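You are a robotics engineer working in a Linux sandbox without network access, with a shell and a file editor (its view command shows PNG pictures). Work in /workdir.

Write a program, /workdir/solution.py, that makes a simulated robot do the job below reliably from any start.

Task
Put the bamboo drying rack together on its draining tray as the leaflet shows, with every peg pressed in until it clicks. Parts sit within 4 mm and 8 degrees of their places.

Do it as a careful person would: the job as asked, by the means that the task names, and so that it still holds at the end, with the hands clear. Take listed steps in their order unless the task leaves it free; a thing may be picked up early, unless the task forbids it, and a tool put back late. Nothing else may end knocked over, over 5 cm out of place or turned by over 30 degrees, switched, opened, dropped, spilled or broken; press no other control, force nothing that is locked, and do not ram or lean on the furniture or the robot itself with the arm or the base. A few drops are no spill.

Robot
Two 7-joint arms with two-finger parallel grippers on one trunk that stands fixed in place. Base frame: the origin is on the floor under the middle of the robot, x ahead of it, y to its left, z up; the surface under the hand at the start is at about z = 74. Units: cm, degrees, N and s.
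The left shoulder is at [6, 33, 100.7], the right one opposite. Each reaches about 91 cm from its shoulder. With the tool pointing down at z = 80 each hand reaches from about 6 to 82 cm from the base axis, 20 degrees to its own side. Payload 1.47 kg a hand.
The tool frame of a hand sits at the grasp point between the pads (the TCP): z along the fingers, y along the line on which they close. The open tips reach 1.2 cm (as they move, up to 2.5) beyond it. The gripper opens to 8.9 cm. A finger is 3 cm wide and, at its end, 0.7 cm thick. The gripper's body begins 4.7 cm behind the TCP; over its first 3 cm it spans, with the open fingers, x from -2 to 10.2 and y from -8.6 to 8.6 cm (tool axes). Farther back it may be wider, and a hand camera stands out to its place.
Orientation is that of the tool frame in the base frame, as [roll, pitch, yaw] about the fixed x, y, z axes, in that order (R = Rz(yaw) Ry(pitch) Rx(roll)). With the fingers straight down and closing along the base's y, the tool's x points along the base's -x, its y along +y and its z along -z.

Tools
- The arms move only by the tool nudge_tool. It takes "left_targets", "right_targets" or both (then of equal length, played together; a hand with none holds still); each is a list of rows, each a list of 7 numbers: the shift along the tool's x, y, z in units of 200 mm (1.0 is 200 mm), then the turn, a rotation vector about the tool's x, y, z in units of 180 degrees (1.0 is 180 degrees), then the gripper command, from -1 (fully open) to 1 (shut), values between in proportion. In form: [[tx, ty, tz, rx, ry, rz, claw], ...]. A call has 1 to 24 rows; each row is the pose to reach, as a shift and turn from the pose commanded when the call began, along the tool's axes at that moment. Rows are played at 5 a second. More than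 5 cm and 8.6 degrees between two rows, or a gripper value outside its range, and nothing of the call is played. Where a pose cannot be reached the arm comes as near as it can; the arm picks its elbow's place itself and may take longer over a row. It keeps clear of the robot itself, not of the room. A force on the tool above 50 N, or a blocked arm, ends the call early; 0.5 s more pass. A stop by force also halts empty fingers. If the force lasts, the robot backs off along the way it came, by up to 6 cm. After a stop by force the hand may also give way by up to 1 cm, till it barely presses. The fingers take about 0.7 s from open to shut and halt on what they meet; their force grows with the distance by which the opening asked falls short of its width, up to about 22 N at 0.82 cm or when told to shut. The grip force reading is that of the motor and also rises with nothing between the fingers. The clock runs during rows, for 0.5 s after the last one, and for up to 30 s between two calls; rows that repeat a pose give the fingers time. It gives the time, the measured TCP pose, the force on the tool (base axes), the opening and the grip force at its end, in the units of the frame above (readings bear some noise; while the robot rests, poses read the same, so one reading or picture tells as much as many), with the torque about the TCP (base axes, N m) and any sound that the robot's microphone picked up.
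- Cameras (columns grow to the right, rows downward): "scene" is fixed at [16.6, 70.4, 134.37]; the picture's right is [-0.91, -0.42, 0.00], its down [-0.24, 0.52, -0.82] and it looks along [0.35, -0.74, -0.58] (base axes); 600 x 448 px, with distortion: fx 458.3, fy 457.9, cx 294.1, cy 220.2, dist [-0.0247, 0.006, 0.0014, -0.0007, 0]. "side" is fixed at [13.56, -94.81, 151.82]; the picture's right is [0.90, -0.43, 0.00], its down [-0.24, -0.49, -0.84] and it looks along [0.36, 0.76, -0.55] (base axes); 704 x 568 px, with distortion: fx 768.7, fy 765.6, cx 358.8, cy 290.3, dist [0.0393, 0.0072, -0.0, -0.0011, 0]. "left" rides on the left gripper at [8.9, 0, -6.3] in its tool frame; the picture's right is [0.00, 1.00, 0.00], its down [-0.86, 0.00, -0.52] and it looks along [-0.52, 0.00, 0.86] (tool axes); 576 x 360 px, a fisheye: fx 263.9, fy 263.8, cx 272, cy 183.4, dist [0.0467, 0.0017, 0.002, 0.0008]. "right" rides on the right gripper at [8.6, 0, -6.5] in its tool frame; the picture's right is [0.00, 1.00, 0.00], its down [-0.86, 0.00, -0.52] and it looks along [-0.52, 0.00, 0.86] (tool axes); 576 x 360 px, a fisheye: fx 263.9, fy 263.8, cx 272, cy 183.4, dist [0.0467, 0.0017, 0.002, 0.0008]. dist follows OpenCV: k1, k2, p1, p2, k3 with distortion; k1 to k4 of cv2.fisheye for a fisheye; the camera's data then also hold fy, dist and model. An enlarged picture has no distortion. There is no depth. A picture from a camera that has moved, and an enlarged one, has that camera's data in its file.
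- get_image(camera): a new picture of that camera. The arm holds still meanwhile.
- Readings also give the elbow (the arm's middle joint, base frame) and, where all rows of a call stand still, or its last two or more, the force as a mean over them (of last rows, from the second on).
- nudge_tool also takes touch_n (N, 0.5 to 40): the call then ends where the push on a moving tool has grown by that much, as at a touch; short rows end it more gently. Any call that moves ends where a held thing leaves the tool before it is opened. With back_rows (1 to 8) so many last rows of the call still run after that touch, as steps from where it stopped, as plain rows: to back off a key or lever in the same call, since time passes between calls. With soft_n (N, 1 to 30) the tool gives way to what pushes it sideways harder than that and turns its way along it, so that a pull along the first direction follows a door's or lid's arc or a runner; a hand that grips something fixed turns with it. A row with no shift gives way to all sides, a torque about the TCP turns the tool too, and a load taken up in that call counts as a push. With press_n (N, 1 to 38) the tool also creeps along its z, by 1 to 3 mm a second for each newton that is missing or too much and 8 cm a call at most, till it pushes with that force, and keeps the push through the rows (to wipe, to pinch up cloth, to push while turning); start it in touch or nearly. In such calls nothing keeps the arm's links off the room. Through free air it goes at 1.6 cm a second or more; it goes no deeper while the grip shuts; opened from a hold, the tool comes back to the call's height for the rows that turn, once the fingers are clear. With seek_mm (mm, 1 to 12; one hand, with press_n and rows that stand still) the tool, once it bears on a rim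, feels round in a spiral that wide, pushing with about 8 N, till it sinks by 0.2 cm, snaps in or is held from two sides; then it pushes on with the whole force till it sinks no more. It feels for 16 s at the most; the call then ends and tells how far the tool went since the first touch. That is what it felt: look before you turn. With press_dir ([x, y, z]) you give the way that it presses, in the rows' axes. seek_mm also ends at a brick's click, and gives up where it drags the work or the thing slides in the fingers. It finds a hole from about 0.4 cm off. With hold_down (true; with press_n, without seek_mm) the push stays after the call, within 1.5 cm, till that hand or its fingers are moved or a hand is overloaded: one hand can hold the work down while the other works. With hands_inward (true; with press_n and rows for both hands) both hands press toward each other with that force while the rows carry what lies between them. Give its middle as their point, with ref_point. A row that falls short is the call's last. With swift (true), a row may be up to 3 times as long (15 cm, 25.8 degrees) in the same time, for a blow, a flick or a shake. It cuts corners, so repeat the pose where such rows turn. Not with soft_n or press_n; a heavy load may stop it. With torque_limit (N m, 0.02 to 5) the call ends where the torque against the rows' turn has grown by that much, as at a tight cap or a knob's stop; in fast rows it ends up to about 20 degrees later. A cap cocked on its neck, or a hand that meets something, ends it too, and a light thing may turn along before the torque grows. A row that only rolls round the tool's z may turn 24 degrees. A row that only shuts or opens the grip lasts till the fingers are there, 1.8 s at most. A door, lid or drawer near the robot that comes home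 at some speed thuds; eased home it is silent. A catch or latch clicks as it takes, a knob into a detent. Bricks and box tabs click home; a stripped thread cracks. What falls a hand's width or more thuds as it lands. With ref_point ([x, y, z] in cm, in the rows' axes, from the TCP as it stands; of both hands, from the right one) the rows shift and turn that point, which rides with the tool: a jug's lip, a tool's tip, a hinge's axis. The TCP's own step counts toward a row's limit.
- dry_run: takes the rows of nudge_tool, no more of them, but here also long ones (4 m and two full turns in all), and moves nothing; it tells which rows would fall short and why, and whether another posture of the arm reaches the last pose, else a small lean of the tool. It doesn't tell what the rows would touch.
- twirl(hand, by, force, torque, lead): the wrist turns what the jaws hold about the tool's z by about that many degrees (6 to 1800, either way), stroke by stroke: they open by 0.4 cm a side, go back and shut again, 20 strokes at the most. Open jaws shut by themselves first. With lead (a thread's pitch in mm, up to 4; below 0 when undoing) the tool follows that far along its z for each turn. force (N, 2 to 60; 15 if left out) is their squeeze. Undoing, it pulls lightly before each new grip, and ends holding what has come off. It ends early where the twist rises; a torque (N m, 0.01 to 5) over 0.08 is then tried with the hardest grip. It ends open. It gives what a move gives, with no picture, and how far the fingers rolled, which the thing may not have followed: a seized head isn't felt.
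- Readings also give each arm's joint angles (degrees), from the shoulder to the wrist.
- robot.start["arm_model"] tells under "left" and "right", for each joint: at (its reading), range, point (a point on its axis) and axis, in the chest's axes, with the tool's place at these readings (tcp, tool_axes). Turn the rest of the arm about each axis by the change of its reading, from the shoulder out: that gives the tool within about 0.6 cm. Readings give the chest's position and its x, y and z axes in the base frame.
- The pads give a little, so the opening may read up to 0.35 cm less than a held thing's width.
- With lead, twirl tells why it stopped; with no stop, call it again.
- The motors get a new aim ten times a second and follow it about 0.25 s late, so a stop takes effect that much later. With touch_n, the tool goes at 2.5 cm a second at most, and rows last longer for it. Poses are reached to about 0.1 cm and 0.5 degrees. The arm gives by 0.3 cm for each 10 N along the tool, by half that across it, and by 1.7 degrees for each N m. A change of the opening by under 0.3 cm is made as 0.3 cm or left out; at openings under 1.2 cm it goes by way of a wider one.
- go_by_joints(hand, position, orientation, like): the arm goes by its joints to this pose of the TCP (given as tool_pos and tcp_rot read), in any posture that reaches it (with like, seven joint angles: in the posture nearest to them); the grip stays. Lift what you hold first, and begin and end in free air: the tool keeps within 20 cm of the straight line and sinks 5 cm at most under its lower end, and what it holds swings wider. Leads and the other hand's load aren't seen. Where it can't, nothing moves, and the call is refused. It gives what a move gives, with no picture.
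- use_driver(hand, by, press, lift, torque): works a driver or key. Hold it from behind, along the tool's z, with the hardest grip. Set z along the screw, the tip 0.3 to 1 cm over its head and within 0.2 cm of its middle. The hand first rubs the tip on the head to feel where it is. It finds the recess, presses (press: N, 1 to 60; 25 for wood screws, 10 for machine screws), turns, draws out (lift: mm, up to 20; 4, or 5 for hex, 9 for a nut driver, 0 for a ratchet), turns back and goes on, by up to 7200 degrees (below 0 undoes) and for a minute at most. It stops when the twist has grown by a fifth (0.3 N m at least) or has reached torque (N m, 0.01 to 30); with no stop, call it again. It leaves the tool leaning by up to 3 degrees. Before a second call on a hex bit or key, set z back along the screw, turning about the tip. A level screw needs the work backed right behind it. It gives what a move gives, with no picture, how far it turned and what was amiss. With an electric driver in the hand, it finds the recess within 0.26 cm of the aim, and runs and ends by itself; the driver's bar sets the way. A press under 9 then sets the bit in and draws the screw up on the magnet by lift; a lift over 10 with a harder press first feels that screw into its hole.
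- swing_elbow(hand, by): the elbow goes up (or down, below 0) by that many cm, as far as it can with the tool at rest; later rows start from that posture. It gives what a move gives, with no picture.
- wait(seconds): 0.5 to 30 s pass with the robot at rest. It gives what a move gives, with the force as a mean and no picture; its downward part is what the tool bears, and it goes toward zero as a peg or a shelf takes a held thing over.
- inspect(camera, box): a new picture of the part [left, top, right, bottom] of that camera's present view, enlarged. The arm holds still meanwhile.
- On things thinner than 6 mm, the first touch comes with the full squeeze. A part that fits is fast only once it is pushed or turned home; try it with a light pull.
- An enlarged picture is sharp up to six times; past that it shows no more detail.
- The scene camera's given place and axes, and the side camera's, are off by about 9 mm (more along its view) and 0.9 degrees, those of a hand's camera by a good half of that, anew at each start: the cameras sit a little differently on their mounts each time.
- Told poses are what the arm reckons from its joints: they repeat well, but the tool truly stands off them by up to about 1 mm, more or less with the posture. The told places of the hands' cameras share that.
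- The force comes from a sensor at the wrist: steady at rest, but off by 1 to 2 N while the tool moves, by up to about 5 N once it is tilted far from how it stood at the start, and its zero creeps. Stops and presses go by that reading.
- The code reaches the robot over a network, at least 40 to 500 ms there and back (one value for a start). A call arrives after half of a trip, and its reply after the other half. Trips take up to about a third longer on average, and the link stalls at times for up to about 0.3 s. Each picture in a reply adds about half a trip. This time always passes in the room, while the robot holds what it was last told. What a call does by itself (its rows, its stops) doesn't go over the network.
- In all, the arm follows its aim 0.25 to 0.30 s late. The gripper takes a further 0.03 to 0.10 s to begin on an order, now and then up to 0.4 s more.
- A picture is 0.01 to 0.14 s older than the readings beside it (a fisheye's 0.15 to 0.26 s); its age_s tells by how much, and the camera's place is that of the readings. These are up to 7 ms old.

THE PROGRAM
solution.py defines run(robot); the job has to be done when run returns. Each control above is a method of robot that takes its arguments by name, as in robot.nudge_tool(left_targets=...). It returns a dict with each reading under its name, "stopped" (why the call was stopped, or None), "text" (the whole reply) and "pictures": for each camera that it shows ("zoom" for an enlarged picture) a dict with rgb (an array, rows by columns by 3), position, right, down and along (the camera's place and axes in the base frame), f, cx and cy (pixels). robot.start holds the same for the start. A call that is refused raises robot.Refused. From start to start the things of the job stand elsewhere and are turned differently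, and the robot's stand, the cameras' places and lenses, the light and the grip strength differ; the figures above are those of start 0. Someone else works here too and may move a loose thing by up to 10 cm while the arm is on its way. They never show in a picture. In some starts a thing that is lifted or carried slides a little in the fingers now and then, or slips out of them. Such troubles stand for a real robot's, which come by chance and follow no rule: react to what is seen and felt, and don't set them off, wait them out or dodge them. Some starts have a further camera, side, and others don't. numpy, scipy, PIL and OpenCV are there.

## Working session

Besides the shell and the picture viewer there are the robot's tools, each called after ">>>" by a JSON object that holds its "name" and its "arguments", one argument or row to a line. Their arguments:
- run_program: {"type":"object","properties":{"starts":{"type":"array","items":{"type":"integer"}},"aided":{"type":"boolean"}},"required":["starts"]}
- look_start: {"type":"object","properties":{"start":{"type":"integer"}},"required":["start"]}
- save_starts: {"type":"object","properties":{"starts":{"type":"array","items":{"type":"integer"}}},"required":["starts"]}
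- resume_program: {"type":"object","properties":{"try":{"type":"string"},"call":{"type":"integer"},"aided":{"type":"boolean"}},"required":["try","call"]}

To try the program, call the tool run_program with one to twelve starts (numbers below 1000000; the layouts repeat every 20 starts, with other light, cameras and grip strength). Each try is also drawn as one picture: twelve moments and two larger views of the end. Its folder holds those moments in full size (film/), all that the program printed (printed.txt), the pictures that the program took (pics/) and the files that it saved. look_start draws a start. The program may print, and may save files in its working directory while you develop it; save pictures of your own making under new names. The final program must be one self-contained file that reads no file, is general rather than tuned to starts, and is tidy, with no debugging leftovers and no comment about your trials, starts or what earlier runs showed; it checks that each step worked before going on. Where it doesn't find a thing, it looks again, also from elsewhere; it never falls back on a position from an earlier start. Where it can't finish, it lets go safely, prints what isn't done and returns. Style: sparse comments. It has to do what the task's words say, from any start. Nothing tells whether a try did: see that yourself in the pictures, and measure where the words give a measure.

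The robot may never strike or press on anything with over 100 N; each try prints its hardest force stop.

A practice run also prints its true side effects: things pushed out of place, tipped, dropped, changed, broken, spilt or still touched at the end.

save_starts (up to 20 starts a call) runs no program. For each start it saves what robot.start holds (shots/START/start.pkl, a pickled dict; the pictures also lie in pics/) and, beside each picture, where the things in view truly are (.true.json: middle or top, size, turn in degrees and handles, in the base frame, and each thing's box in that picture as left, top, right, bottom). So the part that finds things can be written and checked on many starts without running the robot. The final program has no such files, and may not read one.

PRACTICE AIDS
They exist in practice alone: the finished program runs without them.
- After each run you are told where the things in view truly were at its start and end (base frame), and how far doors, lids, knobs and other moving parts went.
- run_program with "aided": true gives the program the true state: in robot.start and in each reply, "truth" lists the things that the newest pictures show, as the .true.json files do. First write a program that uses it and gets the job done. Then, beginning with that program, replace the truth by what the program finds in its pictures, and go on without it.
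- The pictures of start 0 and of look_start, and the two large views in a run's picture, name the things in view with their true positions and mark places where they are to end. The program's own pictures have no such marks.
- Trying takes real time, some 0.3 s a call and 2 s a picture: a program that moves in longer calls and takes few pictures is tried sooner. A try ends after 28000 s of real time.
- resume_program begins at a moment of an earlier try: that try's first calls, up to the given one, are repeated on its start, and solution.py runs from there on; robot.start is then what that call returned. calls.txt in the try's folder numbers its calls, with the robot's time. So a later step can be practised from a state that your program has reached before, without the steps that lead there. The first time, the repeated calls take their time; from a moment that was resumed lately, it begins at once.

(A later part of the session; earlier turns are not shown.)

```bash
cd /workdir; ls; wc -l dev/*.py; cat build.sh; cat dev/a_geom.py dev/b_shapes.py
```

```text
build.sh
dev
pics
runs
shots
solution.py
start0
tmp
   86 dev/a_geom.py
   56 dev/arm0.py
  247 dev/b_shapes.py
   23 dev/base0.py
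  350 dev/c_vision.py
  123 dev/d_arm.py
  102 dev/dbg.py
  470 dev/e_plan.py
  431 dev/f_job.py
   39 dev/fit0.py
   20 dev/x_survey.py
   81 dev/z_debug.py
 2028 total
#!/bin/bash
cd /workdir; cat dev/[a-f]_*.py $@ > solution.py; python -c "import solution"
"""Assembles the bamboo drying rack: rails, slats, shelf, pegs, cup. Units: cm, degrees, N."""
import collections
import contextlib
import functools
import itertools

import cv2
import numpy as np
from scipy.ndimage import uniform_filter
from scipy.spatial.transform import Rotation

UP = np.array([0.0, 0.0, 1.0])
DOWN_TOOL = np.diag([-1.0, 1.0, -1.0, 1.0])


class Trouble(Exception):
    """A step that did not work out and may be tried anew."""


def unit(v):
    v = np.asarray(v, float)
    return v / np.maximum(np.linalg.norm(v, axis=-1, keepdims=True), 1e-9)


def frame(position=(0, 0, 0), rotvec=(0, 0, 0)):
    T = np.eye(4)
    T[:3, :3] = cv2.Rodrigues(np.radians(np.asarray(rotvec, float)))[0]
    T[:3, 3] = position
    return T


def flat(x, y, z, yaw=0.0):
    return frame((x, y, z), (0, 0, yaw))


def inv(T):
    out = np.eye(4)
    out[:3, :3] = T[:3, :3].T
    out[:3, 3] = -T[:3, :3].T @ T[:3, 3]
    return out


def apply(T, points):
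    return np.asarray(points, float) @ T[:3, :3].T + T[:3, 3]


def shifted(T, by):
    out = T.copy()
    out[:3, 3] += by
    return out


def raised(T, dz):
    return shifted(T, UP * dz)


def rotvec_of(T):
    return Rotation.from_matrix(T[:3, :3]).as_rotvec(degrees=True)


def yaw_of(T):
    return np.degrees(np.arctan2(T[1, 0], T[0, 0]))


def wrap(angle):
    return (angle + 180) % 360 - 180


def angle_between(a, b):
    return np.degrees(np.arccos(np.clip(unit(a) @ unit(b), -1, 1)))


def swing(a, b):
    """Rotation vector of the shortest turn from direction a to direction b."""
    return unit(np.cross(a, b)) * angle_between(a, b)


def swung(T, axis, position):
    """The pose at that position, turned the shortest way till its z lies along the axis."""
    out = frame(rotvec=swing(T[:3, 2], axis)) @ T
    out[:3, 3] = position
    return out


def gap(A, B):
    return np.linalg.norm(A[:3, 3] - B[:3, 3]), np.linalg.norm(rotvec_of(inv(A) @ B))


# ---------------------------------------------------------------- the kit

TABLE = 74.0
SHINE, COOL, WHITE, YELLOW = range(4)  # the picture channels in which an edge shows best
FLOOR = 0.4  # the tray's floor above the table
RAIL_Y = 6.0
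NOTCH_X = (-10.6, -6.2, -1.8, 2.6)
SHELF_X = 8.8
HOLE_X = 3.0
TENON = 1.0


def box(x, y, z):
    return np.array([sorted(x), sorted(y), sorted(z)], float).T


def box_points(boxes, step):
    """Points all over the faces of the boxes."""
    out = []
    for lo, hi in boxes:
        axes = [np.linspace(a, b, int(np.ceil((b - a) / step)) + 1) for a, b in zip(lo, hi)]
        grid = np.stack(np.meshgrid(*axes, indexing="ij"), -1).reshape(-1, 3)
        out.append(grid[((grid == lo) | (grid == hi)).any(1)])
    return np.vstack(out)


EDGE = np.dtype([(name, float, 3) for name in ("point", "tangent", "out", "face", "beyond")] + [("channel", int)])


def line_edge(a, b, out, face, channel=SHINE, step=0.5):
    """Samples along the edge of a face; `out` is the way out of that face."""
    a, b = np.array(a, float), np.array(b, float)
    length = np.linalg.norm(b - a)
    along = np.linspace(0.2, length - 0.2, max(4, int(length / step)))
    return [(a + unit(b - a) * t, unit(b - a), out, face, out, channel) for t in along]


def ring_edge(x, z, radius, outward, face_z, channel=SHINE):
    angles = np.linspace(0, 2 * np.pi, 2 * int(5 + 6 * radius), endpoint=False)
    return [(r * radius + (x, 0, z), np.cross(UP, r), outward * r, face_z * UP, outward * r, channel)
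            for r in np.c_[np.cos(angles), np.sin(angles), 0 * angles]]


def silhouette(edges):
    """The same edges, for where only one of their two faces is seen."""
    return [(point, tangent, unit(np.add(face, beyond)), face, beyond, YELLOW)
            for point, tangent, _, face, beyond, _ in edges]


class Shape:
    """Boxes for hiding and clearance, points well inside, and edges to match in pictures."""
    round = bamboo = False
    hides = False  # whether it stands tall enough to hide parts
    steep = 0.15  # how squarely a face has to look at the camera

    def __init__(self, name, size, boxes, edges=(), core=(), step=0.6):
        self.name, self.size = name, np.array(size, float)
        self.boxes = np.array(boxes)
        self.edges = np.array(list(edges), EDGE)
        self.core = np.array(core, float)
        self.skin = box_points(self.boxes, step)

    def shown(self, edges, eyes, ups):
        """For each eye and upward direction in the shape's frame: which edges show."""
        rays = unit(eyes[:, None] - edges["point"])
        face, beyond = (rays * edges["face"]).sum(2), (rays * edges["beyond"]).sum(2)
        lit = (edges["channel"] != SHINE) | (ups @ edges["face"].T > 0.6)
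        return np.where(edges["channel"] == YELLOW, face * beyond < 0, (face > self.steep) & lit)

    def outline(self, pose, eye):
        return self.edges[self.shown(self.edges, apply(inv(pose), [eye]), pose[2:3, :3])[0]]


class Bar(Shape):
    """A bar along x, with notches (middle, width) cut into its top or, at a depth below 0, its underside."""
    bamboo = hides = True

    def __init__(self, name, size, notches, depth, holes=(), hole_radius=0.0):
        hx, hy, hz = np.array(size) / 2
        s = np.sign(depth)
        cuts = [-hx] + [x + k * w / 2 for x, w in notches for k in (-1, 1)] + [hx]
        floor = s * hz - depth
        boxes = [box((-hx, hx), (-hy, hy), (-s * hz, floor))]
        corners = []  # the two ends of an edge and the two faces that meet there
        for k in (-1, 1):
            corners += [((-hx, k * hy, -s * hz), (hx, k * hy, -s * hz), (0, k, 0), (0, 0, -s)),
                        ((k * hx, -hy, -s * hz), (k * hx, hy, -s * hz), (k, 0, 0), (0, 0, -s))]
        for i, (a, b) in enumerate(zip(cuts, cuts[1:])):
            z = floor if i % 2 else s * hz
            corners += [((a, k * hy, z), (b, k * hy, z), (0, k, 0), (0, 0, s)) for k in (-1, 1)]
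            if i % 2:
                continue
            boxes.append(box((a, b), (-hy, hy), (floor, z)))
            for x, k in ((a, -1), (b, 1)):
                foot, chamfer = (floor, 0.05 * (depth > 0)) if abs(x) < hx else (-z, 0)
                corners.append(((x - k * chamfer, -hy, z), (x - k * chamfer, hy, z), (k, 0, 0), (0, 0, s)))
                if abs(z - foot) > 0.5:
                    corners += [((x, j * hy, foot), (x, j * hy, z), (k, 0, 0), (0, j, 0)) for j in (-1, 1)]
        edges = []
        for a, b, one, other in corners:
            step = 0.5 if a[0] != b[0] else 0.25
            line = line_edge(a, b, one, other, step=step)
            edges += line + line_edge(a, b, other, one, step=step) + silhouette(line)
        for x, k in itertools.product(holes, (-1, 1)):
            edges += ring_edge(x, k * hz, hole_radius, -1, k)
        along = np.array([0.9, -0.9, 0.45, -0.45, 0.7, -0.7, 0.2, -0.2]) * hx
        core = [(x, 0, 0) for x in along if hole_radius < 1 or abs(x) > 3]
        super().__init__(name, size, boxes, edges, core)
        self.period = 360 if depth > 0 else 180


class Rod(Shape):
    """A round thing along z. Its edges are given in a frame whose x points at the eye."""
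    round = hides = True
    period = 360

    def __init__(self, name, steps, edges, core=()):
        boxes = [box((-radius * a, radius * a), (-radius * b, radius * b), span)
                 for radius, span in steps for a, b in ((0.95, 0.4), (0.4, 0.95), (0.72, 0.72))]
        radius, (_, top) = steps[0]
        super().__init__(name, (2 * radius, 2 * radius, 2 * top), boxes, edges, core)


def flanks(radius, low, high, channel):
    return [(point, tangent, out, (1, 0, 0), (-1, 0, 0), channel) for k in (-1, 1)
            for point, tangent, out, *_ in line_edge((0, k * radius, low), (0, k * radius, high), (0, k, 0), UP, step=0.3)]


class Peg(Rod):
    bamboo = True
    steep = 0.7

    def __init__(self, radius=0.64, half=4.25, tenon_radius=0.4):
        shoulder = TENON - half
        edges = flanks(radius, shoulder, half - 0.2, YELLOW) + flanks(tenon_radius, -half, shoulder, YELLOW)
        edges += ring_edge(0, half - 0.05, radius - 0.04, 1, 1) + silhouette(ring_edge(0, half - 0.05, radius, 1, 1))
        edges += silhouette(ring_edge(0, shoulder, radius, 1, -1) + ring_edge(0, -half, tenon_radius - 0.1, 1, -1))
        core = [(0, 0, z) for z in (3.4, -2.7, 1.2, -1.2, 2.3)]
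        super().__init__("peg", [(radius, (shoulder, half)), (tenon_radius, (-half, shoulder))], edges, core)


class Cup(Rod):
    def __init__(self, radius=2.2, half=5.0):
        edges = ring_edge(0, half, radius, 1, 1, WHITE) + ring_edge(0, half, radius - 0.3, -1, 1, WHITE)
        super().__init__("cup", [(radius, (-half, half))], edges, [(0, 0, 0), (0, 0, 3)])


class Leaflet(Shape):
    """The card that stands behind the tray, from the middle of its lower edge, with y up its face."""

    def __init__(self, half=21.0, height=30.0):
        edges = line_edge((-half, 0, 0), (half, 0, 0), (0, -1, 0), UP, WHITE, 1.0)
        for k in (-1, 1):
            edges += line_edge((k * half, 0, 0), (k * half, 10, 0), (k, 0, 0), UP, WHITE)
        super().__init__("leaflet", (2 * half, height, 1), [box((-half, half), (0, height), (-1, 0))], edges, step=2.0)


class Tray(Shape):
    """The tray, from the middle of its underside, with x along the rails."""
    period = 180

    def __init__(self, hx=14.036, hy=9.518, rim=1.40, wall=1.52, inner=0.796, outer=1.107, end=13.126, bead=0.175):
        boxes = [box((-13.8, 13.8), (-9.3, 9.3), (0, FLOOR))]
        edges = []
        x, y, z = hx - bead, hy - bead, rim - bead
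        for k in (-1, 1):
            boxes += [box((-13, 13), (k * 9.25, k * 9.45), (0, z)), box((k * 13.75, k * 13.95), (-8.5, 8.5), (0, z))]
            edges += line_edge((-12.6, k * y, z), (12.6, k * y, z), (0, k, 0), UP, COOL)
            edges += line_edge((k * x, -8.1, z), (k * x, 8.1, z), (k, 0, 0), UP, COOL)
            for c in (-RAIL_Y, RAIL_Y):
                boxes.append(box((k * end, k * 13.5), (c - outer, c + outer), (0, wall)))
                edges += line_edge((k * end, c - 0.7, wall), (k * end, c + 0.7, wall), (-k, 0, 0), UP, WHITE)
                for j in (-1, 1):
                    boxes.append(box((k * 11, k * end), (c + j * inner, c + j * outer), (0, wall)))
                    for d, out in ((inner, -j), (outer, j)):
                        edges += line_edge((k * 11.1, c + j * d, wall), (k * 12.9, c + j * d, wall),
                                           (0, out, 0), UP, WHITE, step=0.3)
        core = [(x, y, 0) for x in (12.3, -12.3, 6, -6) for y in (8, -8, 0)]
        super().__init__("tray", (28, 19, rim), boxes, edges, core)
        self.bead = bead

    def shown(self, edges, eyes, ups):
        toward = (unit(eyes[:, None] - edges["point"]) * edges["out"]).sum(2)
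        return np.where(edges["channel"] == COOL, toward < 0.15, toward > 0.08)

    def outline(self, pose, eye):
        edges = super().outline(pose, eye)
        side = unit(np.cross(edges["tangent"], edges["point"] - apply(inv(pose), eye)))
        side *= np.sign((side * (edges["out"] + UP)).sum(1))[:, None]
        edges["point"] += self.bead * side * (edges["channel"] == COOL)[:, None]
        return edges


TRAY = Tray()
RAIL = Bar("rail", (26, 1.4, 3.2), [(x, 1.92) for x in NOTCH_X] + [(SHELF_X, 5.76)], 1.0)
SLAT = Bar("slat", (17, 1.8, 2.0), [(-RAIL_Y, 1.56), (RAIL_Y, 1.56)], -0.4, (-HOLE_X, HOLE_X), 0.43)
SHELF = Bar("shelf", (17, 5.6, 1.6), [(-RAIL_Y, 1.56), (RAIL_Y, 1.56)], -0.4, (0,), 2.32)
PEG = Peg()
CUP = Cup()
LEAFLET = Leaflet()
BLOCK = Shape("peg block", (18.5, 9.5, 1.9), [box((-9.25, 9.25), (-4.75, 4.75), (0, 1.9))])


class Thing:
    def __init__(self, shape, pose):
        self.shape, self.pose = shape, pose
        self.offset = None  # its pose in the tool's frame while it is held
        self.failures = collections.Counter()  # by arm

    @property
    def place(self):
        return self.pose[:3, 3]


def tip_reach(width):
    """How far the fingertips stand beyond the TCP; they swing on links 5.5 cm long."""
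    return np.sqrt(5.5 ** 2 - ((width - 2) / 2) ** 2) - 3.02


def finger_boxes(width):
    e, w = tip_reach(width), width / 2
    out = []
    for k in (-1, 1):
        out += [box((-1.55, 1.55), (k * w, k * (w + 0.7)), (e - 4.0, e)),
                box((-1.0, 1.0), (k * w, k * (w + 1.35)), (e - 4.0, e - 0.7)),
                box((-1.3, 1.3), (k * w, k * (w + 2.0)), (e - 5.4, e - 4.0)),
                box((-1.5, 1.5), (k * min(w + 0.3, 1.5), k * (w + 3.4)), (-7.0, e - 5.4))]
    return np.array(out)


BODY_BOXES = np.array([box((-2.3, 2.3), (-6.2, 6.2), (-7.7, -4.7)), box((-5.8, 3.8), (-5.2, 5.2), (-14, -7.7)),
                       box((-5, 5), (-5, 5), (-30, -14)), box((6.5, 11), (-2.2, 2.2), (-9.8, -4.9)),
                       box((3, 8), (-1, 1), (-13, -7.7))])


def hand_boxes(width):
    """The whole hand, with a margin round its body."""
    return np.vstack([finger_boxes(width), BODY_BOXES + [[-0.6], [0.6]]])


class Hand(Shape):
    hides = True

    def __init__(self, width):
        super().__init__("hand", (0, 0, 0), np.vstack([finger_boxes(width), BODY_BOXES]), step=0.8)
```

```bash
cd /workdir; cat dev/c_vision.py
```

```text
# ---------------------------------------------------------------- seeing

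TABLE_COLOUR = np.array([140, 120, 98], np.float32)


def sample(image, uv):
    pts = np.ascontiguousarray(uv.reshape(-1, 2), np.float32)
    pad = -len(pts) % 1024
    grid = np.vstack([pts, np.zeros((pad, 2), np.float32)]).reshape(-1, 1024, 2)
    if not len(grid):
        return np.zeros(uv.shape[:-1] + image.shape[2:], np.float32)
    values = cv2.remap(image, grid, None, cv2.INTER_LINEAR, borderMode=cv2.BORDER_REPLICATE)
    return values.reshape(-1, *image.shape[2:])[:len(pts)].reshape(uv.shape[:-1] + image.shape[2:])


def hidden(eye, points, pose, boxes, grow, depth=1):
    """Which points lie behind one of the boxes, seen from the eye; with a greater depth, also before them."""
    back = inv(pose)
    origin = apply(back, eye)
    ray = apply(back, points) - origin
    ray = np.where(np.abs(ray) < 1e-9, 1e-9, ray)[:, None]
    a, b = (boxes[:, 0] - grow - origin) / ray, (boxes[:, 1] + grow - origin) / ray
    enter, leave = np.minimum(a, b).max(2), np.maximum(a, b).min(2)
    return ((enter < leave) & (enter < depth) & (leave > 0)).any(1)


class Camera:
    """What is learnt about one hand's camera: how it sits on its mount, and its colour balance."""

    def __init__(self):
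        self.error = np.eye(4)
        self.gains = None


class View:
    def __init__(self, picture, camera, tool, width):
        self.camera, self.tool, self.lens = camera, tool, picture
        self.told = camera_pose(picture)
        self.slack = np.eye(4)
        self.fingers = finger_boxes(width)
        rgb = cv2.GaussianBlur(np.asarray(picture["rgb"], np.float32), (0, 0), 0.7)
        h, w, _ = rgb.shape
        x, y = np.meshgrid(np.arange(w), np.arange(h))
        usable = (x > 3) & (y > 3) & (x < w - 4) & (y < h - 4)
        usable &= np.hypot(x - picture["cx"], y - picture["cy"]) < 1.1 * picture["f"]
        self.usable = usable.astype(np.float32)
        if camera.gains is None:
            camera.gains = TABLE_COLOUR / self.table_colour(rgb)
        r, g, b = np.moveaxis(rgb * camera.gains, 2, 0)
        self.channels = np.dstack([r + g - 1.3 * b, 2 * (b - r), 1.5 * b, 2.5 * (g - 1.22 * b)])

    @property
    def pose(self):
        return self.told @ self.camera.error @ self.slack

    @property
    def eye(self):
        return self.pose[:3, 3]

    def project(self, points):
        pose, lens = self.pose, self.lens
        d = (points - pose[:3, 3]) @ pose[:3, :3]
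        r = np.hypot(d[..., 0], d[..., 1]) + 1e-9
        angle = np.minimum(np.arctan2(r, d[..., 2]), 1.5)
        a2, k = angle * angle, lens["dist"]
        scale = angle * (1 + a2 * (k[0] + a2 * (k[1] + a2 * (k[2] + a2 * k[3])))) / r
        return np.stack([lens["cx"] + lens["f"] * scale * d[..., 0], lens["cy"] + lens["fy"] * scale * d[..., 1]], -1)

    def free(self, things=()):
        """The part of the picture that neither the fingers nor these things take up."""
        mask = self.usable.copy()
        solids = [(t.pose, t.shape.boxes) for t in things if t.shape.hides]
        for pose, boxes in [(self.tool, self.fingers)] + solids:
            for one in boxes + [[-0.15], [0.15]]:
                for piece in pieces(one, 4.0):
                    uv = self.project(apply(pose, piece))
                    cv2.fillConvexPoly(mask, cv2.convexHull(uv.round().astype(np.int32)), 0)
        return mask

    def sees(self, points, things):
        seen = sample(self.usable, self.project(points)) > 0.99
        seen &= ~hidden(self.eye, points, self.tool, self.fingers, 0.08)
        for thing in things:
            seen[seen] = ~hidden(self.eye, points[seen], thing.pose, thing.shape.boxes, -0.03)
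        return seen

    def likeness(self, uv, shape):
        """From 0 to 1, how much these pixels have the shape's colour."""
        _, cool, white, yellow = np.moveaxis(sample(self.channels, uv), -1, 0)
        if shape is TRAY:
            return np.clip((cool + 45) / 20, 0, 1) * (white < 280)
        return np.clip((yellow - 14) / 16, 0, 1)

    def table_colour(self, rgb):
        x, y = np.meshgrid(np.arange(42, 80.0), np.arange(-25, 40.0))
        uv = self.project(np.stack([x, y, 0 * x + TABLE], -1))
        colours = sample(rgb, uv)[sample(self.free(), uv) > 0.99]
        colours = colours[colours.max(1) > 40]
        warm = np.log((colours[:, 0] + 12) / (colours[:, 2] + 12))
        # The table is the commonest of the warm colours; the tray is bluer, floor and bamboo are yellower.
        levels = np.arange(0.1, 0.7, 0.01)
        votes = [np.sum(np.abs(warm - v) < 0.04) for v in levels]
        return np.median(colours[np.abs(warm - levels[np.argmax(votes)]) < 0.05], 0)


def camera_pose(picture):
    u, _, vt = np.linalg.svd(np.c_[picture["right"], picture["down"], picture["along"]])
    pose = frame(picture["position"])
    pose[:3, :3] = u @ vt
    return pose


def pieces(one, length):
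    """The corners of a box, cut into pieces short enough to stay straight in a fisheye's picture."""
    cuts = [np.linspace(a, b, int(np.ceil((b - a) / length)) + 1) for a, b in one.T]
    return [list(itertools.product(*spans)) for spans in itertools.product(*(zip(c, c[1:]) for c in cuts))]


def facing(poses, eye):
    """Poses of a round thing, turned about its axis so that x points at the eye."""
    out = poses.copy()
    z = poses[..., :3, 2]
    y = unit(np.cross(z, eye - poses[..., :3, 3] + (1e-4, 0, 0)))
    out[..., :3, 0], out[..., :3, 1] = np.cross(y, z), y
    return out


def visible_edges(view, thing, others):
    """The thing's edges that should show, in the base frame: points, tangents, ways out, channels."""
    pose = facing(thing.pose, view.eye) if thing.shape.round else thing.pose
    e = thing.shape.outline(pose, view.eye)
    points, tangents, outs = apply(pose, e["point"]), e["tangent"] @ pose[:3, :3].T, e["out"] @ pose[:3, :3].T
    others = [t for t in others if t is not thing]
    seen = view.sees(points + 0.1 * outs, others) & view.sees(points, others + [thing] * (not thing.shape.round))
    rim = e["channel"] == YELLOW
    for other in others + [thing]:
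        if other.shape.bamboo:  # bamboo has no silhouette before bamboo
            test = seen & rim
            beside = points[test] + 0.12 * outs[test] * (1 if other is thing else 2)
            seen[test] = ~hidden(view.eye, beside, other.pose, other.shape.boxes, 0, depth=9)
    return points[seen], tangents[seen], outs[seen], e["channel"][seen]


def match_edges(view, thing, others, reach):
    """For each visible edge point: the point, its normal in the picture, its channel, its offset and its strength."""
    points, tangents, outs, channel = visible_edges(view, thing, others)
    uv = view.project(points)
    along = unit(view.project(points + 0.01 * tangents) - uv)
    normals = np.c_[along[:, 1], -along[:, 0]]
    normals *= np.sign(((view.project(points + 0.01 * outs) - uv) * normals).sum(1))[:, None]
    steps = np.arange(-reach - 1.5, reach + 1.6, 0.5)
    line = uv[:, None] + steps[:, None] * normals[:, None]
    rows = np.arange(len(points))
    profile = sum(sample(view.channels, line + k * along[:, None])[rows, :, channel] for k in (-1, 0, 1)) / 3
    slope, steps = profile[:, :-4] - profile[:, 4:], steps[2:-2]
    inner = slope[:, 1:-1]
    peaks = np.where((inner >= slope[:, :-2]) & (inner >= slope[:, 2:]), inner, 0)
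    best = (peaks * np.exp(-0.5 * (steps[1:-1] / reach) ** 2)).argmax(1) + 1
    a, b, c = slope[rows, best - 1], slope[rows, best], slope[rows, best + 1]
    offsets = steps[best] + 0.25 * np.clip((a - c) / np.minimum(a - 2 * b + c, -1e-6), -1, 1)
    return points, normals, channel, offsets, np.clip((peaks[rows, best - 1] - 6) / 20, 0, 1)


def motion_rows(view, points, normals, origin, axes):
    """Pixels along the normals for each cm of shift along, and each degree of turn about, the axes."""
    uv = view.project(points)
    pull = np.stack([((view.project(points + 1e-3 * e) - uv) * normals).sum(1) * 1e3 for e in np.eye(3)], 1)
    return np.c_[pull @ axes, np.radians(np.cross(points - origin, pull) @ axes)]


def motion(step, origin, axes):
    """The move that shifts along the axes and turns about them at the origin."""
    move = frame(rotvec=axes @ step[3:])
    move[:3, 3] = origin - move[:3, :3] @ origin + axes @ step[:3]
    return move


RESTING = (1, 1, 0.03, 0.05, 0.05, 5)
LOOSE = (1, 1, 1, 5, 5, 5)
PIXEL_NOISE = np.array([0.8, 0.8, 0.8, 1.5])  # by channel


def fit(views, things, others=(), sigma=RESTING, axes=np.eye(3), reaches=(4, 3, 2, 1.5), camera=None, origin=None):
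    """Moves the things as one, and with `camera` also that camera's mount, till their edges lie on those in the views."""
    others = list(things) + [t for t in others if t not in things]
    prior = np.r_[sigma, [1] * 6 + [0.03, 0.03, 0.03, 0.04, 0.04, 0.04] * len(views) if camera else []] ** -2.0
    origin = things[0].place if origin is None else origin
    moved = np.zeros(6)
    for reach in reaches:
        blocks, offsets, weights = [], [], []
        for (j, view), thing in itertools.product(enumerate(views), things):
            points, normals, channel, off, weight = match_edges(view, thing, others, reach)
            rows = np.zeros((len(points), len(prior)))
            rows[:, :6] = motion_rows(view, points, normals, origin, axes)
            if camera:
                rows[:, 6:12] = -motion_rows(view, points, normals, view.eye, view.pose[:3, :3])
                rows[:, 12 + 6 * j:18 + 6 * j] = rows[:, 6:12]
            blocks.append(rows), offsets.append(off), weights.append(weight / PIXEL_NOISE[channel] ** 2)
        J, r, w = np.vstack(blocks), np.concatenate(offsets), np.concatenate(weights)
        errors = [camera.error] + [view.slack for view in views] if camera else []
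        state = np.concatenate([moved] + [np.r_[T[:3, 3], rotvec_of(T)] for T in errors])
        step = np.zeros(len(prior))
        for width in (1.0, 0.5, 0.3, 0.3):
            Jw = J.T * (w / (1 + ((r - J @ step) / (width * reach)) ** 2) ** 2)
            step = np.linalg.solve(Jw @ J + np.diag(prior), Jw @ r - prior * state)
        moved = moved + step[:6]
        move = motion(step[:6], origin, axes)
        origin = apply(move, origin)
        for thing in things:
            pose = move @ thing.pose
            thing.pose = swung(thing.pose, pose[:3, 2], pose[:3, 3]) if thing.shape.round else pose
        for T, change in zip(errors, step[6:].reshape(-1, 2, 3)):
            T[:] = T @ frame(*change)


def support(views, thing, others=()):
    """How well the pictures bear a thing out: the share of its edges found in place, and their number."""
    found = total = 0
    for view in views:
        points, _, _, offsets, weights = match_edges(view, thing, others, 2)
        slack = np.maximum(1.2, 0.07 * view.lens["f"] / np.linalg.norm(points - view.eye, axis=1))
        found += np.sum(np.minimum(2 * weights, 1) * (np.abs(offsets) < slack))
        total += len(points)
    return found / max(total, 1), total


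def contrast(views, shape, poses, margin, others=()):
    """For many poses at once: how much the inside stands out along the outline."""
    total, count = np.zeros(len(poses)), np.zeros(len(poses))
    edges = shape.edges[shape.edges["channel"] == COOL] if shape is TRAY else shape.edges
    edges = edges[np.random.default_rng(0).permutation(len(edges))[:400 if shape.bamboo else 70]]
    inward = min(margin, 0.15) if shape is CUP else margin
    for view in views:
        free, eye = view.free(others), view.eye
        for first in range(0, len(poses), 2000):
            part = slice(first, first + 2000)
            turned = facing(poses[part], eye) if shape.round else poses[part]
            turns, places = turned[:, :3, :3], turned[:, :3, 3]
            k, n = np.nonzero(shape.shown(edges, np.einsum("kij,ki->kj", turns, eye - places), turns[:, 2]))
            points, outs = ((turns @ edges[name].T)[k, :, n] for name in ("point", "out"))
            inner, outer = (view.project(places[k] + points + d * outs) for d in (-inward, margin))
            step = (sample(view.channels, inner) - sample(view.channels, outer))[np.arange(len(n)), edges["channel"][n]]
            ok = (sample(free, inner) > 0.99) & (sample(free, outer) > 0.99)
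            total[part] += np.bincount(k, np.tanh(step / 45) * ok, len(turns))
            count[part] += np.bincount(k, ok, len(turns))
    return total / (count + 15)


class Hull:
    """A grid over a box of space: where the views allow a thing of the shape's colour, and where they ask for one."""

    def __init__(self, views, shape, room, known):
        self.step, self.origin = 0.8 if shape is TRAY else 0.3, room[0]
        axes = [np.arange(a, b + 1e-6, self.step) for a, b in room.T]
        self.points = np.stack(np.meshgrid(*axes, indexing="ij"), -1)
        votes = []
        for view in views:
            uv = view.project(self.points)
            votes.append(np.where(sample(view.free(known), uv) > 0.99, view.likeness(uv, shape), 2))
        votes = np.sort(votes + [np.full(self.points.shape[:3], 2)], 0)
        shown = (votes < 2).sum(0)
        # Of four views or more, one may have something else in front.
        self.miss = np.where(shown > 0, 1 - np.minimum(np.where(shown > 3, votes[1], votes[0]), 1), 0.3)
        if shape is not TRAY:  # the floor has the bamboo's colour, but all over
            width = int(9 / self.step)
            self.miss[uniform_filter(((self.miss < 0.5) & (shown > 0)) * 1.0, (width, width, 1)) > 0.75] = 1

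    def miss_at(self, points):
        index = np.round((points - self.origin) / self.step).astype(int)
        return self.miss[tuple(np.clip(index, 0, np.array(self.miss.shape) - 1).T)]

    def fill(self, shape, turns):
        """The poses with these turns at which the shape lies within the hull."""
        anchors, out = self.points[self.miss < 0.5], []
        for turn in turns:
            spots = anchors - apply(turn, shape.core[0])
            misses = np.zeros(len(spots))
            for i, point in enumerate(apply(turn, shape.core)):
                misses += self.miss_at(spots + point)
                keep = misses < 0.7 + 0.1 * i
                spots, misses = spots[keep], misses[keep]
            out.append(poses_at(spots, turn))
        return np.concatenate(out)


def poses_at(spots, turn):
    poses = np.tile(turn, (len(spots), 1, 1))
    poses[:, :3, 3] = spots
    return poses


def best_apart(poses, scores, shape, count):
    """The best poses that are not next to a better one."""
    found = []
    while len(found) < count and len(poses) and scores.max() > 0.2:
        best = poses[scores.argmax()]
        found.append(best)
        apart = np.linalg.norm(poses[:, :3, 3] - best[:3, 3], axis=1) > 1.5
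        axes = [2] if shape.round else [0, 1, 2]
        apart |= (poses[:, :3, axes] * best[:3, axes]).sum(1).min(1) < 0.95
        poses, scores = poses[apart], scores[apart]
    return found


def search_upright(views, shape, area, level, count, known=()):
    """Likely poses, best first, of a shape that stands upright at this level within the area."""
    z = level + (0 if shape is TRAY else shape.size[2] / 2)
    reach = shape.size[2] / 2 if shape is PEG else 0
    hull = Hull(views, shape, box(*area, (z - reach, z + reach)), known)
    if shape is CUP:
        poses = poses_at(hull.points.reshape(-1, 3), np.eye(4))
    else:
        poses = hull.fill(shape, [flat(0, 0, 0, yaw) for yaw in range(0, 1 if shape.round else shape.period, 3)])
        poses = poses[np.abs(poses[:, 2, 3] - z) < hull.step / 2]
        poses[:, 2, 3] = z
    return best_apart(poses, contrast(views, shape, poses, 0.7 if shape is TRAY else 0.35, known), shape, count)


def search_fallen(views, shape, area, count, known):
    """Likely poses, best first, of a bamboo part that lies in any way within the area."""
    hull = Hull(views, shape, box(*area, (TABLE + 0.6, TABLE + 9)), known)
    step = 80 / shape.size.max()
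    along_x = frame(rotvec=(0, 90 * shape.round, 0))
    lines = hull.fill(shape, [flat(0, 0, 0, yaw) @ frame(rotvec=(0, pitch, 0)) @ along_x
                              for pitch in np.arange(0, 90 if shape.round else 35, step)
                              for yaw in np.arange(0, 360, step / np.cos(np.radians(pitch)))])
    if shape.round:
        ways = [np.eye(4), frame(rotvec=(180, 0, 0))]
    else:
        ways = [flat(0, 0, 0, yaw) @ frame(rotvec=(roll, 0, 0))
                for yaw in range(0, shape.period, 180) for roll in (0, 90, 180, 270)]
    lines = lines[np.random.default_rng(0).permutation(len(lines))[:40000 // len(ways)]]
    poses = np.concatenate([lines @ way for way in ways])
    return best_apart(poses, contrast(views, shape, poses, 0.35, known), shape, count)


def slide_in(views, thing, others, spans, axes=np.eye(3), origin=None, margin=0.2):
    """Tries the thing on a grid of shifts and turns (span and step for each of six) and leaves it at the best."""
    ranges = [np.arange(-span, span + 1e-6, step) if span else [0] for span, step in spans]
    steps = np.array(list(itertools.product(*ranges)))
    origin = thing.place if origin is None else origin
    turns = Rotation.from_rotvec(steps[:, 3:] @ axes.T, degrees=True).as_matrix()
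    poses = np.tile(np.eye(4), (len(steps), 1, 1))
    poses[:, :3, :3] = turns @ thing.pose[:3, :3]
    poses[:, :3, 3] = turns @ (thing.place - origin) + origin + steps[:, :3] @ axes.T
    scores = contrast(views, thing.shape, poses, margin, [t for t in others if t is not thing])
    scores -= 0.02 * np.sum((steps / [max(span, 1e-6) for span, _ in spans]) ** 2, 1)
    thing.pose = poses[scores.argmax()]
```

```bash
cd /workdir; cat dev/d_arm.py dev/z_debug.py
```

```text
# ---------------------------------------------------------------- moving

OPEN = 8.87


class Arm:
    def __init__(self, robot, side):
        self.robot, self.side = robot, side
        self.sign = 1 if side == "left" else -1
        start = robot.start
        model = start["arm_model"][side]
        points = np.array(model["point"])
        self.shoulder = points[1] @ np.array(start["chest axes"]) + start["chest position"]
        self.span = np.linalg.norm(points[3] - points[1]) + np.linalg.norm(points[4] - points[3])
        wrist = (points[5] - model["tcp"]) @ np.array(model["tool_axes"]).T
        self.wrist_back, self.wrist_aside = -wrist[2], np.hypot(*wrist[:2])
        self.camera = Camera()
        self.load = None
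        self.clicked = False
        self.read(start)
        self.aim, self.settled, self.opening = self.pose, 1, OPEN
        self.mount = inv(self.pose) @ camera_pose(start["pictures"][side])

    def read(self, reply):
        self.pose = frame(reply[self.side + "_tool_pos"])
        self.pose[:3, :3] = Rotation.from_euler("xyz", reply[self.side + "_tcp_rot"], degrees=True).as_matrix()
        self.joints = np.array(reply[self.side + "_joint angles"])
        self.width = reply[self.side + "_width"]
        self.force = np.array(reply[self.side + "_ft_force"])
        self.listen(reply)
        if self.load:
            self.load.pose = self.pose @ self.load.offset

    def listen(self, reply):
        self.clicked |= any(word in str(reply.get("heard")) for word in ("snap", "click"))

    def reach(self, tool):
        """How much of the arm's stretch is left at this pose, and about how far its last joint is turned."""
        x, y, z = apply(inv(tool), self.shoulder)
        spare = self.span - np.hypot(np.hypot(x, y) - self.wrist_aside, z + self.wrist_back)
        return spare, np.degrees(np.arctan2(-y, -x))

    def path(self, start, goal, twist, stride):
        """Straight steps to the goal, rolling the way round that the wrist allows."""
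        lean = swing(start[:3, 2], goal[:3, 2])
        leant = swung(start, goal[:3, 2], goal[:3, 3])
        roll = rotvec_of(inv(leant) @ goal)[2]
        wanted = twist + wrap(self.reach(leant)[1] - twist) - self.reach(goal)[1]
        roll += 360 * round((wanted - roll) / 360)
        shift = goal[:3, 3] - start[:3, 3]
        n = int(np.ceil(max(1, np.linalg.norm(shift) / stride, np.hypot(np.linalg.norm(lean), roll) / 8)))
        steps = []
        for t in np.arange(1, n + 1) / n:
            steps.append(frame(rotvec=lean * t) @ start @ frame(rotvec=(0, 0, roll * t)))
            steps[-1][:3, 3] = start[:3, 3] + shift * t
        return steps

    def route(self, goals, stride):
        twist = self.reach(self.aim)[1]
        twist += 360 * round((self.sign * self.joints[6] - twist) / 360)
        steps = [self.aim]
        for goal in goals:
            steps += self.path(steps[-1], goal, twist, stride)
            twist = self.reach(goal)[1]
        return steps[1:]

    def play(self, steps, **options):
        """Plays the poses as rows; tells whether nothing stopped them."""
        for part in np.array_split(steps, np.ceil(len(steps) / 24)):
            changes = inv(self.aim) @ part
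            rows = [[*d[:3, 3] / 20, *rotvec_of(d) / 180, 1 - 2 * self.opening / OPEN] for d in changes]
            reply = self.robot.nudge_tool(**{self.side + "_targets": np.array(rows).tolist()}, **options)
            self.read(reply)
            self.aim = part[-1]
            if reply["stopped"] or "press_n" in options or "as far as the arm can" in reply["text"]:
                self.aim, self.settled = self.pose, 0
            if reply["stopped"]:
                return False
        return True

    def move(self, *goals, stride=4.0):
        """Goes through the goals in free air; tells whether it got there."""
        if not self.play(self.route(goals, stride) + [goals[-1]]):
            return False
        # Rows count from the commanded pose, which after a stop is known only through the readings.
        miss = inv(self.aim) @ self.pose
        distance, angle = gap(self.pose, goals[-1])
        self.settled = self.settled + 1 if distance < 0.15 and angle < 0.6 else 1
        self.aim = self.aim @ frame(miss[:3, 3] / self.settled, rotvec_of(miss) / self.settled)
        return distance < 0.6 and angle < 2.5

    def feel(self, *goals, force, stride):
        """Goes slowly through the goals; tells whether a touch of that force ended the move."""
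        return not self.play(self.route(goals, stride) + [goals[-1]], touch_n=force)

    def grip(self, opening):
        self.opening = opening
        self.play([self.aim] * 2)

    def look(self):
        reply = self.robot.get_image(camera=self.side)
        self.listen(reply)
        return View(reply["pictures"][self.side], self.camera, self.pose, self.width)

    def looking(self, eye, target, heading):
        """The tool pose that puts the camera at `eye`, looking at the target."""
        camera = flat(0, 0, 0, heading) @ DOWN_TOOL @ self.mount
        return swung(camera, np.subtract(target, eye), eye) @ inv(self.mount)

    def park(self):
        """Takes the hand out of the way and brings the elbow back up if it has wandered."""
        home = flat(38, 42 * self.sign, TABLE + 32, 90 * self.sign) @ DOWN_TOOL
        arrived = self.move(raised(self.aim, max(0, TABLE + 24 - self.aim[2, 3])), home)
        if abs(self.joints[2]) > 35 or not arrived:
            x, y, _ = home[:3, 3] - self.shoulder
            like = [-self.sign * np.degrees(np.arctan2(y, x)), -25, 0, 125, 0, 80, self.sign * self.reach(home)[1]]
            orientation = Rotation.from_matrix(home[:3, :3]).as_euler("xyz", degrees=True)
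            with contextlib.suppress(self.robot.Refused):
                self.read(self.robot.go_by_joints(hand=self.side, position=home[:3, 3].tolist(),
                                                  orientation=orientation.tolist(), like=np.array(like).tolist()))
                self.aim, self.settled = self.pose, 0


# ======== development logging (not part of the final program)
import pickle, time, traceback
_LOG = []; _LOOKS = []; _JOB = [None]; _TRUTH = [None]; _EVENTS = []
def _r(v, n=2): return np.round(np.asarray(v, float), n).tolist()
def _e(T): return _r(np.r_[T[:3, 3], rotvec_of(T)])
def say(*a): _LOG.append(' '.join(map(str, a)))
class _Robot:
    def __init__(self, robot): self.r = robot; self.start = robot.start; self.Refused = robot.Refused; self.n = 0
    def __getattr__(self, name):
        f = getattr(self.r, name)
        def call(**kw):
            try: reply = f(**kw)
            except self.Refused as e: say('REFUSED', name, e); raise
            self.n += 1
            side = 'left' if 'left_targets' in kw or kw.get('hand') == 'left' else 'right'
            if name == 'get_image':
                _TRUTH[0] = reply.get('truth')
                if reply.get('heard'): say('  HEARD', reply['heard'])
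            else:
                o = {k: v for k, v in kw.items() if not k.endswith('targets') and k not in ('press_dir', 'like', 'position', 'orientation')}
                keep = [l for l in reply['text'].split('\n') if not l.startswith(('left_', 'right_', 'time', 'chest', 'truth')) and 'joints allow' not in l]
                say(f"  #{self.n} t{reply['time']:.0f} {side[0]} {len(kw.get(side+'_targets', []))}r {o or ''} p{reply[side+'_tool_pos']} F{reply[side+'_ft_force']} w{reply[side+'_width']} g{reply[side+'_grip_force']:.0f} J{_r(reply[side+'_joint angles'],0)}", ' | '.join(keep)[:300])
            return reply
        return call
_NAMES = {RAIL: 'notched rail', SLAT: 'drilled slat', SHELF: 'cup shelf', CUP: 'chopstick cup', PEG: 'bamboo peg'}
def _true(thing):
    T = _TRUTH[0]
    if not T: return ''
    T = T['things'] if isinstance(T, dict) else T
    c = [t for t in T if t.get('name') == _NAMES.get(thing.shape) and 'centre' in t]
    if not c: return ''
    t = min(c, key=lambda t: np.linalg.norm(np.array(t['centre']) - thing.place))
    return f"TRUE-est{_r(np.array(t['centre']) - thing.place)} tilt{t.get('tilt')}"
_look = Arm.look
def _look2(self):
    v = _look(self); s = _JOB[0].scene
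    _LOOKS.append(dict(side=self.side, pic=dict(v.lens), tool=v.tool, width=self.width, error=self.camera.error.copy(), gains=self.camera.gains, n=self.robot.n, truth=_TRUTH[0],
                       things=[(t.shape.name, t.pose.copy(), t in s.seated) for t in s.things if t is not None and t.shape.name != 'hand']))
    say(f'  #{self.robot.n} look {len(_LOOKS)-1}', 'miss', _r(self.pose[:3, 3] - self.aim[:3, 3]))
    return v
Arm.look = _look2
def _note(self, kind, *a):
    if kind in ('observe', 'held'):
        old, new, share, extra = a[:4]
        axes = extra if kind == 'held' else np.eye(3)
        say(f'   {kind} {old.shape.name} at {_r(new.place)} d{_r(np.r_[(new.place-old.place)@axes, rotvec_of(new.pose@inv(old.pose))@axes])} s{share:.2f}' + (f'/{extra}' if kind == 'observe' else ''), *a[4:], _true(new))
    else: say('  ', kind, *[_e(x) if isinstance(x, np.ndarray) and x.shape == (4, 4) else _r(x) if isinstance(x, (float, np.floating, np.ndarray)) else x for x in a])
Scene.note = _note
def _wrap(name, before=None, after=None):
    f = getattr(Job, name)
    def g(self, *a, **k):
        if before: say(before(self, *a, **k))
        try: out = f(self, *a, **k)
        except Trouble as t:
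            if not hasattr(t, 'said'): t.said = 1; say(f'TROUBLE in {name}: {t}'); _EVENTS.append(f'#{self.robot.n} {_SLOT[0]}: {str(t)[4:]}')
            raise
        if after: say(after(self, out))
        return out
    setattr(Job, name, g)
_SLOT = ['']
def _plan(thing, h):
    return f" plan {h.arm.side} {thing.shape.name} {_r(thing.place,1)} face{h.grasp.face} c{h.cost:.1f} tips{_r(apply(h.grasp.tool,(0,0,2.4)),1)} (%.1f %d ln%d) o{h.opening:.1f}" % (*h.arm.reach(h.tool), angle_between(h.tool[:3, 2], -UP))
def _fill(j, s): _SLOT[0] = s.name; return f'== {s.name}'
_wrap('fill', _fill)
_wrap('take', lambda j, t, h: _plan(t, h)); _wrap('place'); _wrap('travel'); _wrap('choose'); _wrap('pick'); _wrap('hand_over', lambda j, *a: ' HANDOVER'); _wrap('set_down', lambda j, *a: ' SET DOWN'); _wrap('press_top', lambda j, *a: ' PRESS TOP')
_wrap('seek', lambda j, s, t: f' SEEK {s.name} {_r(t,1)}')
_wrap('survey', None, lambda j, o: 'SURVEY ' + '; '.join(f'{t.shape.name} {_r(t.place[:2])} {yaw_of(t.pose):.0f}' for t in j.scene.things) + ' cams ' + str([(_e(a.camera.error), _r(a.camera.gains)) for a in j.arms]))
_init = Job.__init__
def _init2(self, robot): _JOB[0] = self; _init(self, robot)
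Job.__init__ = _init2
_run = run
def run(robot):
    t0 = time.time()
    try: _run(_Robot(robot))
    except Exception: say(traceback.format_exc()); print(traceback.format_exc()[-400:])
    open('log.txt', 'w').write('\n'.join(_LOG) + '\n')
    for l in _LOOKS: l['pic']['rgb'] = cv2.imencode('.png', np.asarray(l['pic']['rgb']))[1]
    pickle.dump(_LOOKS, open('looks.pkl', 'wb'))
    print(f'real {time.time()-t0:.0f}s', '; '.join(_EVENTS)[:600])
```

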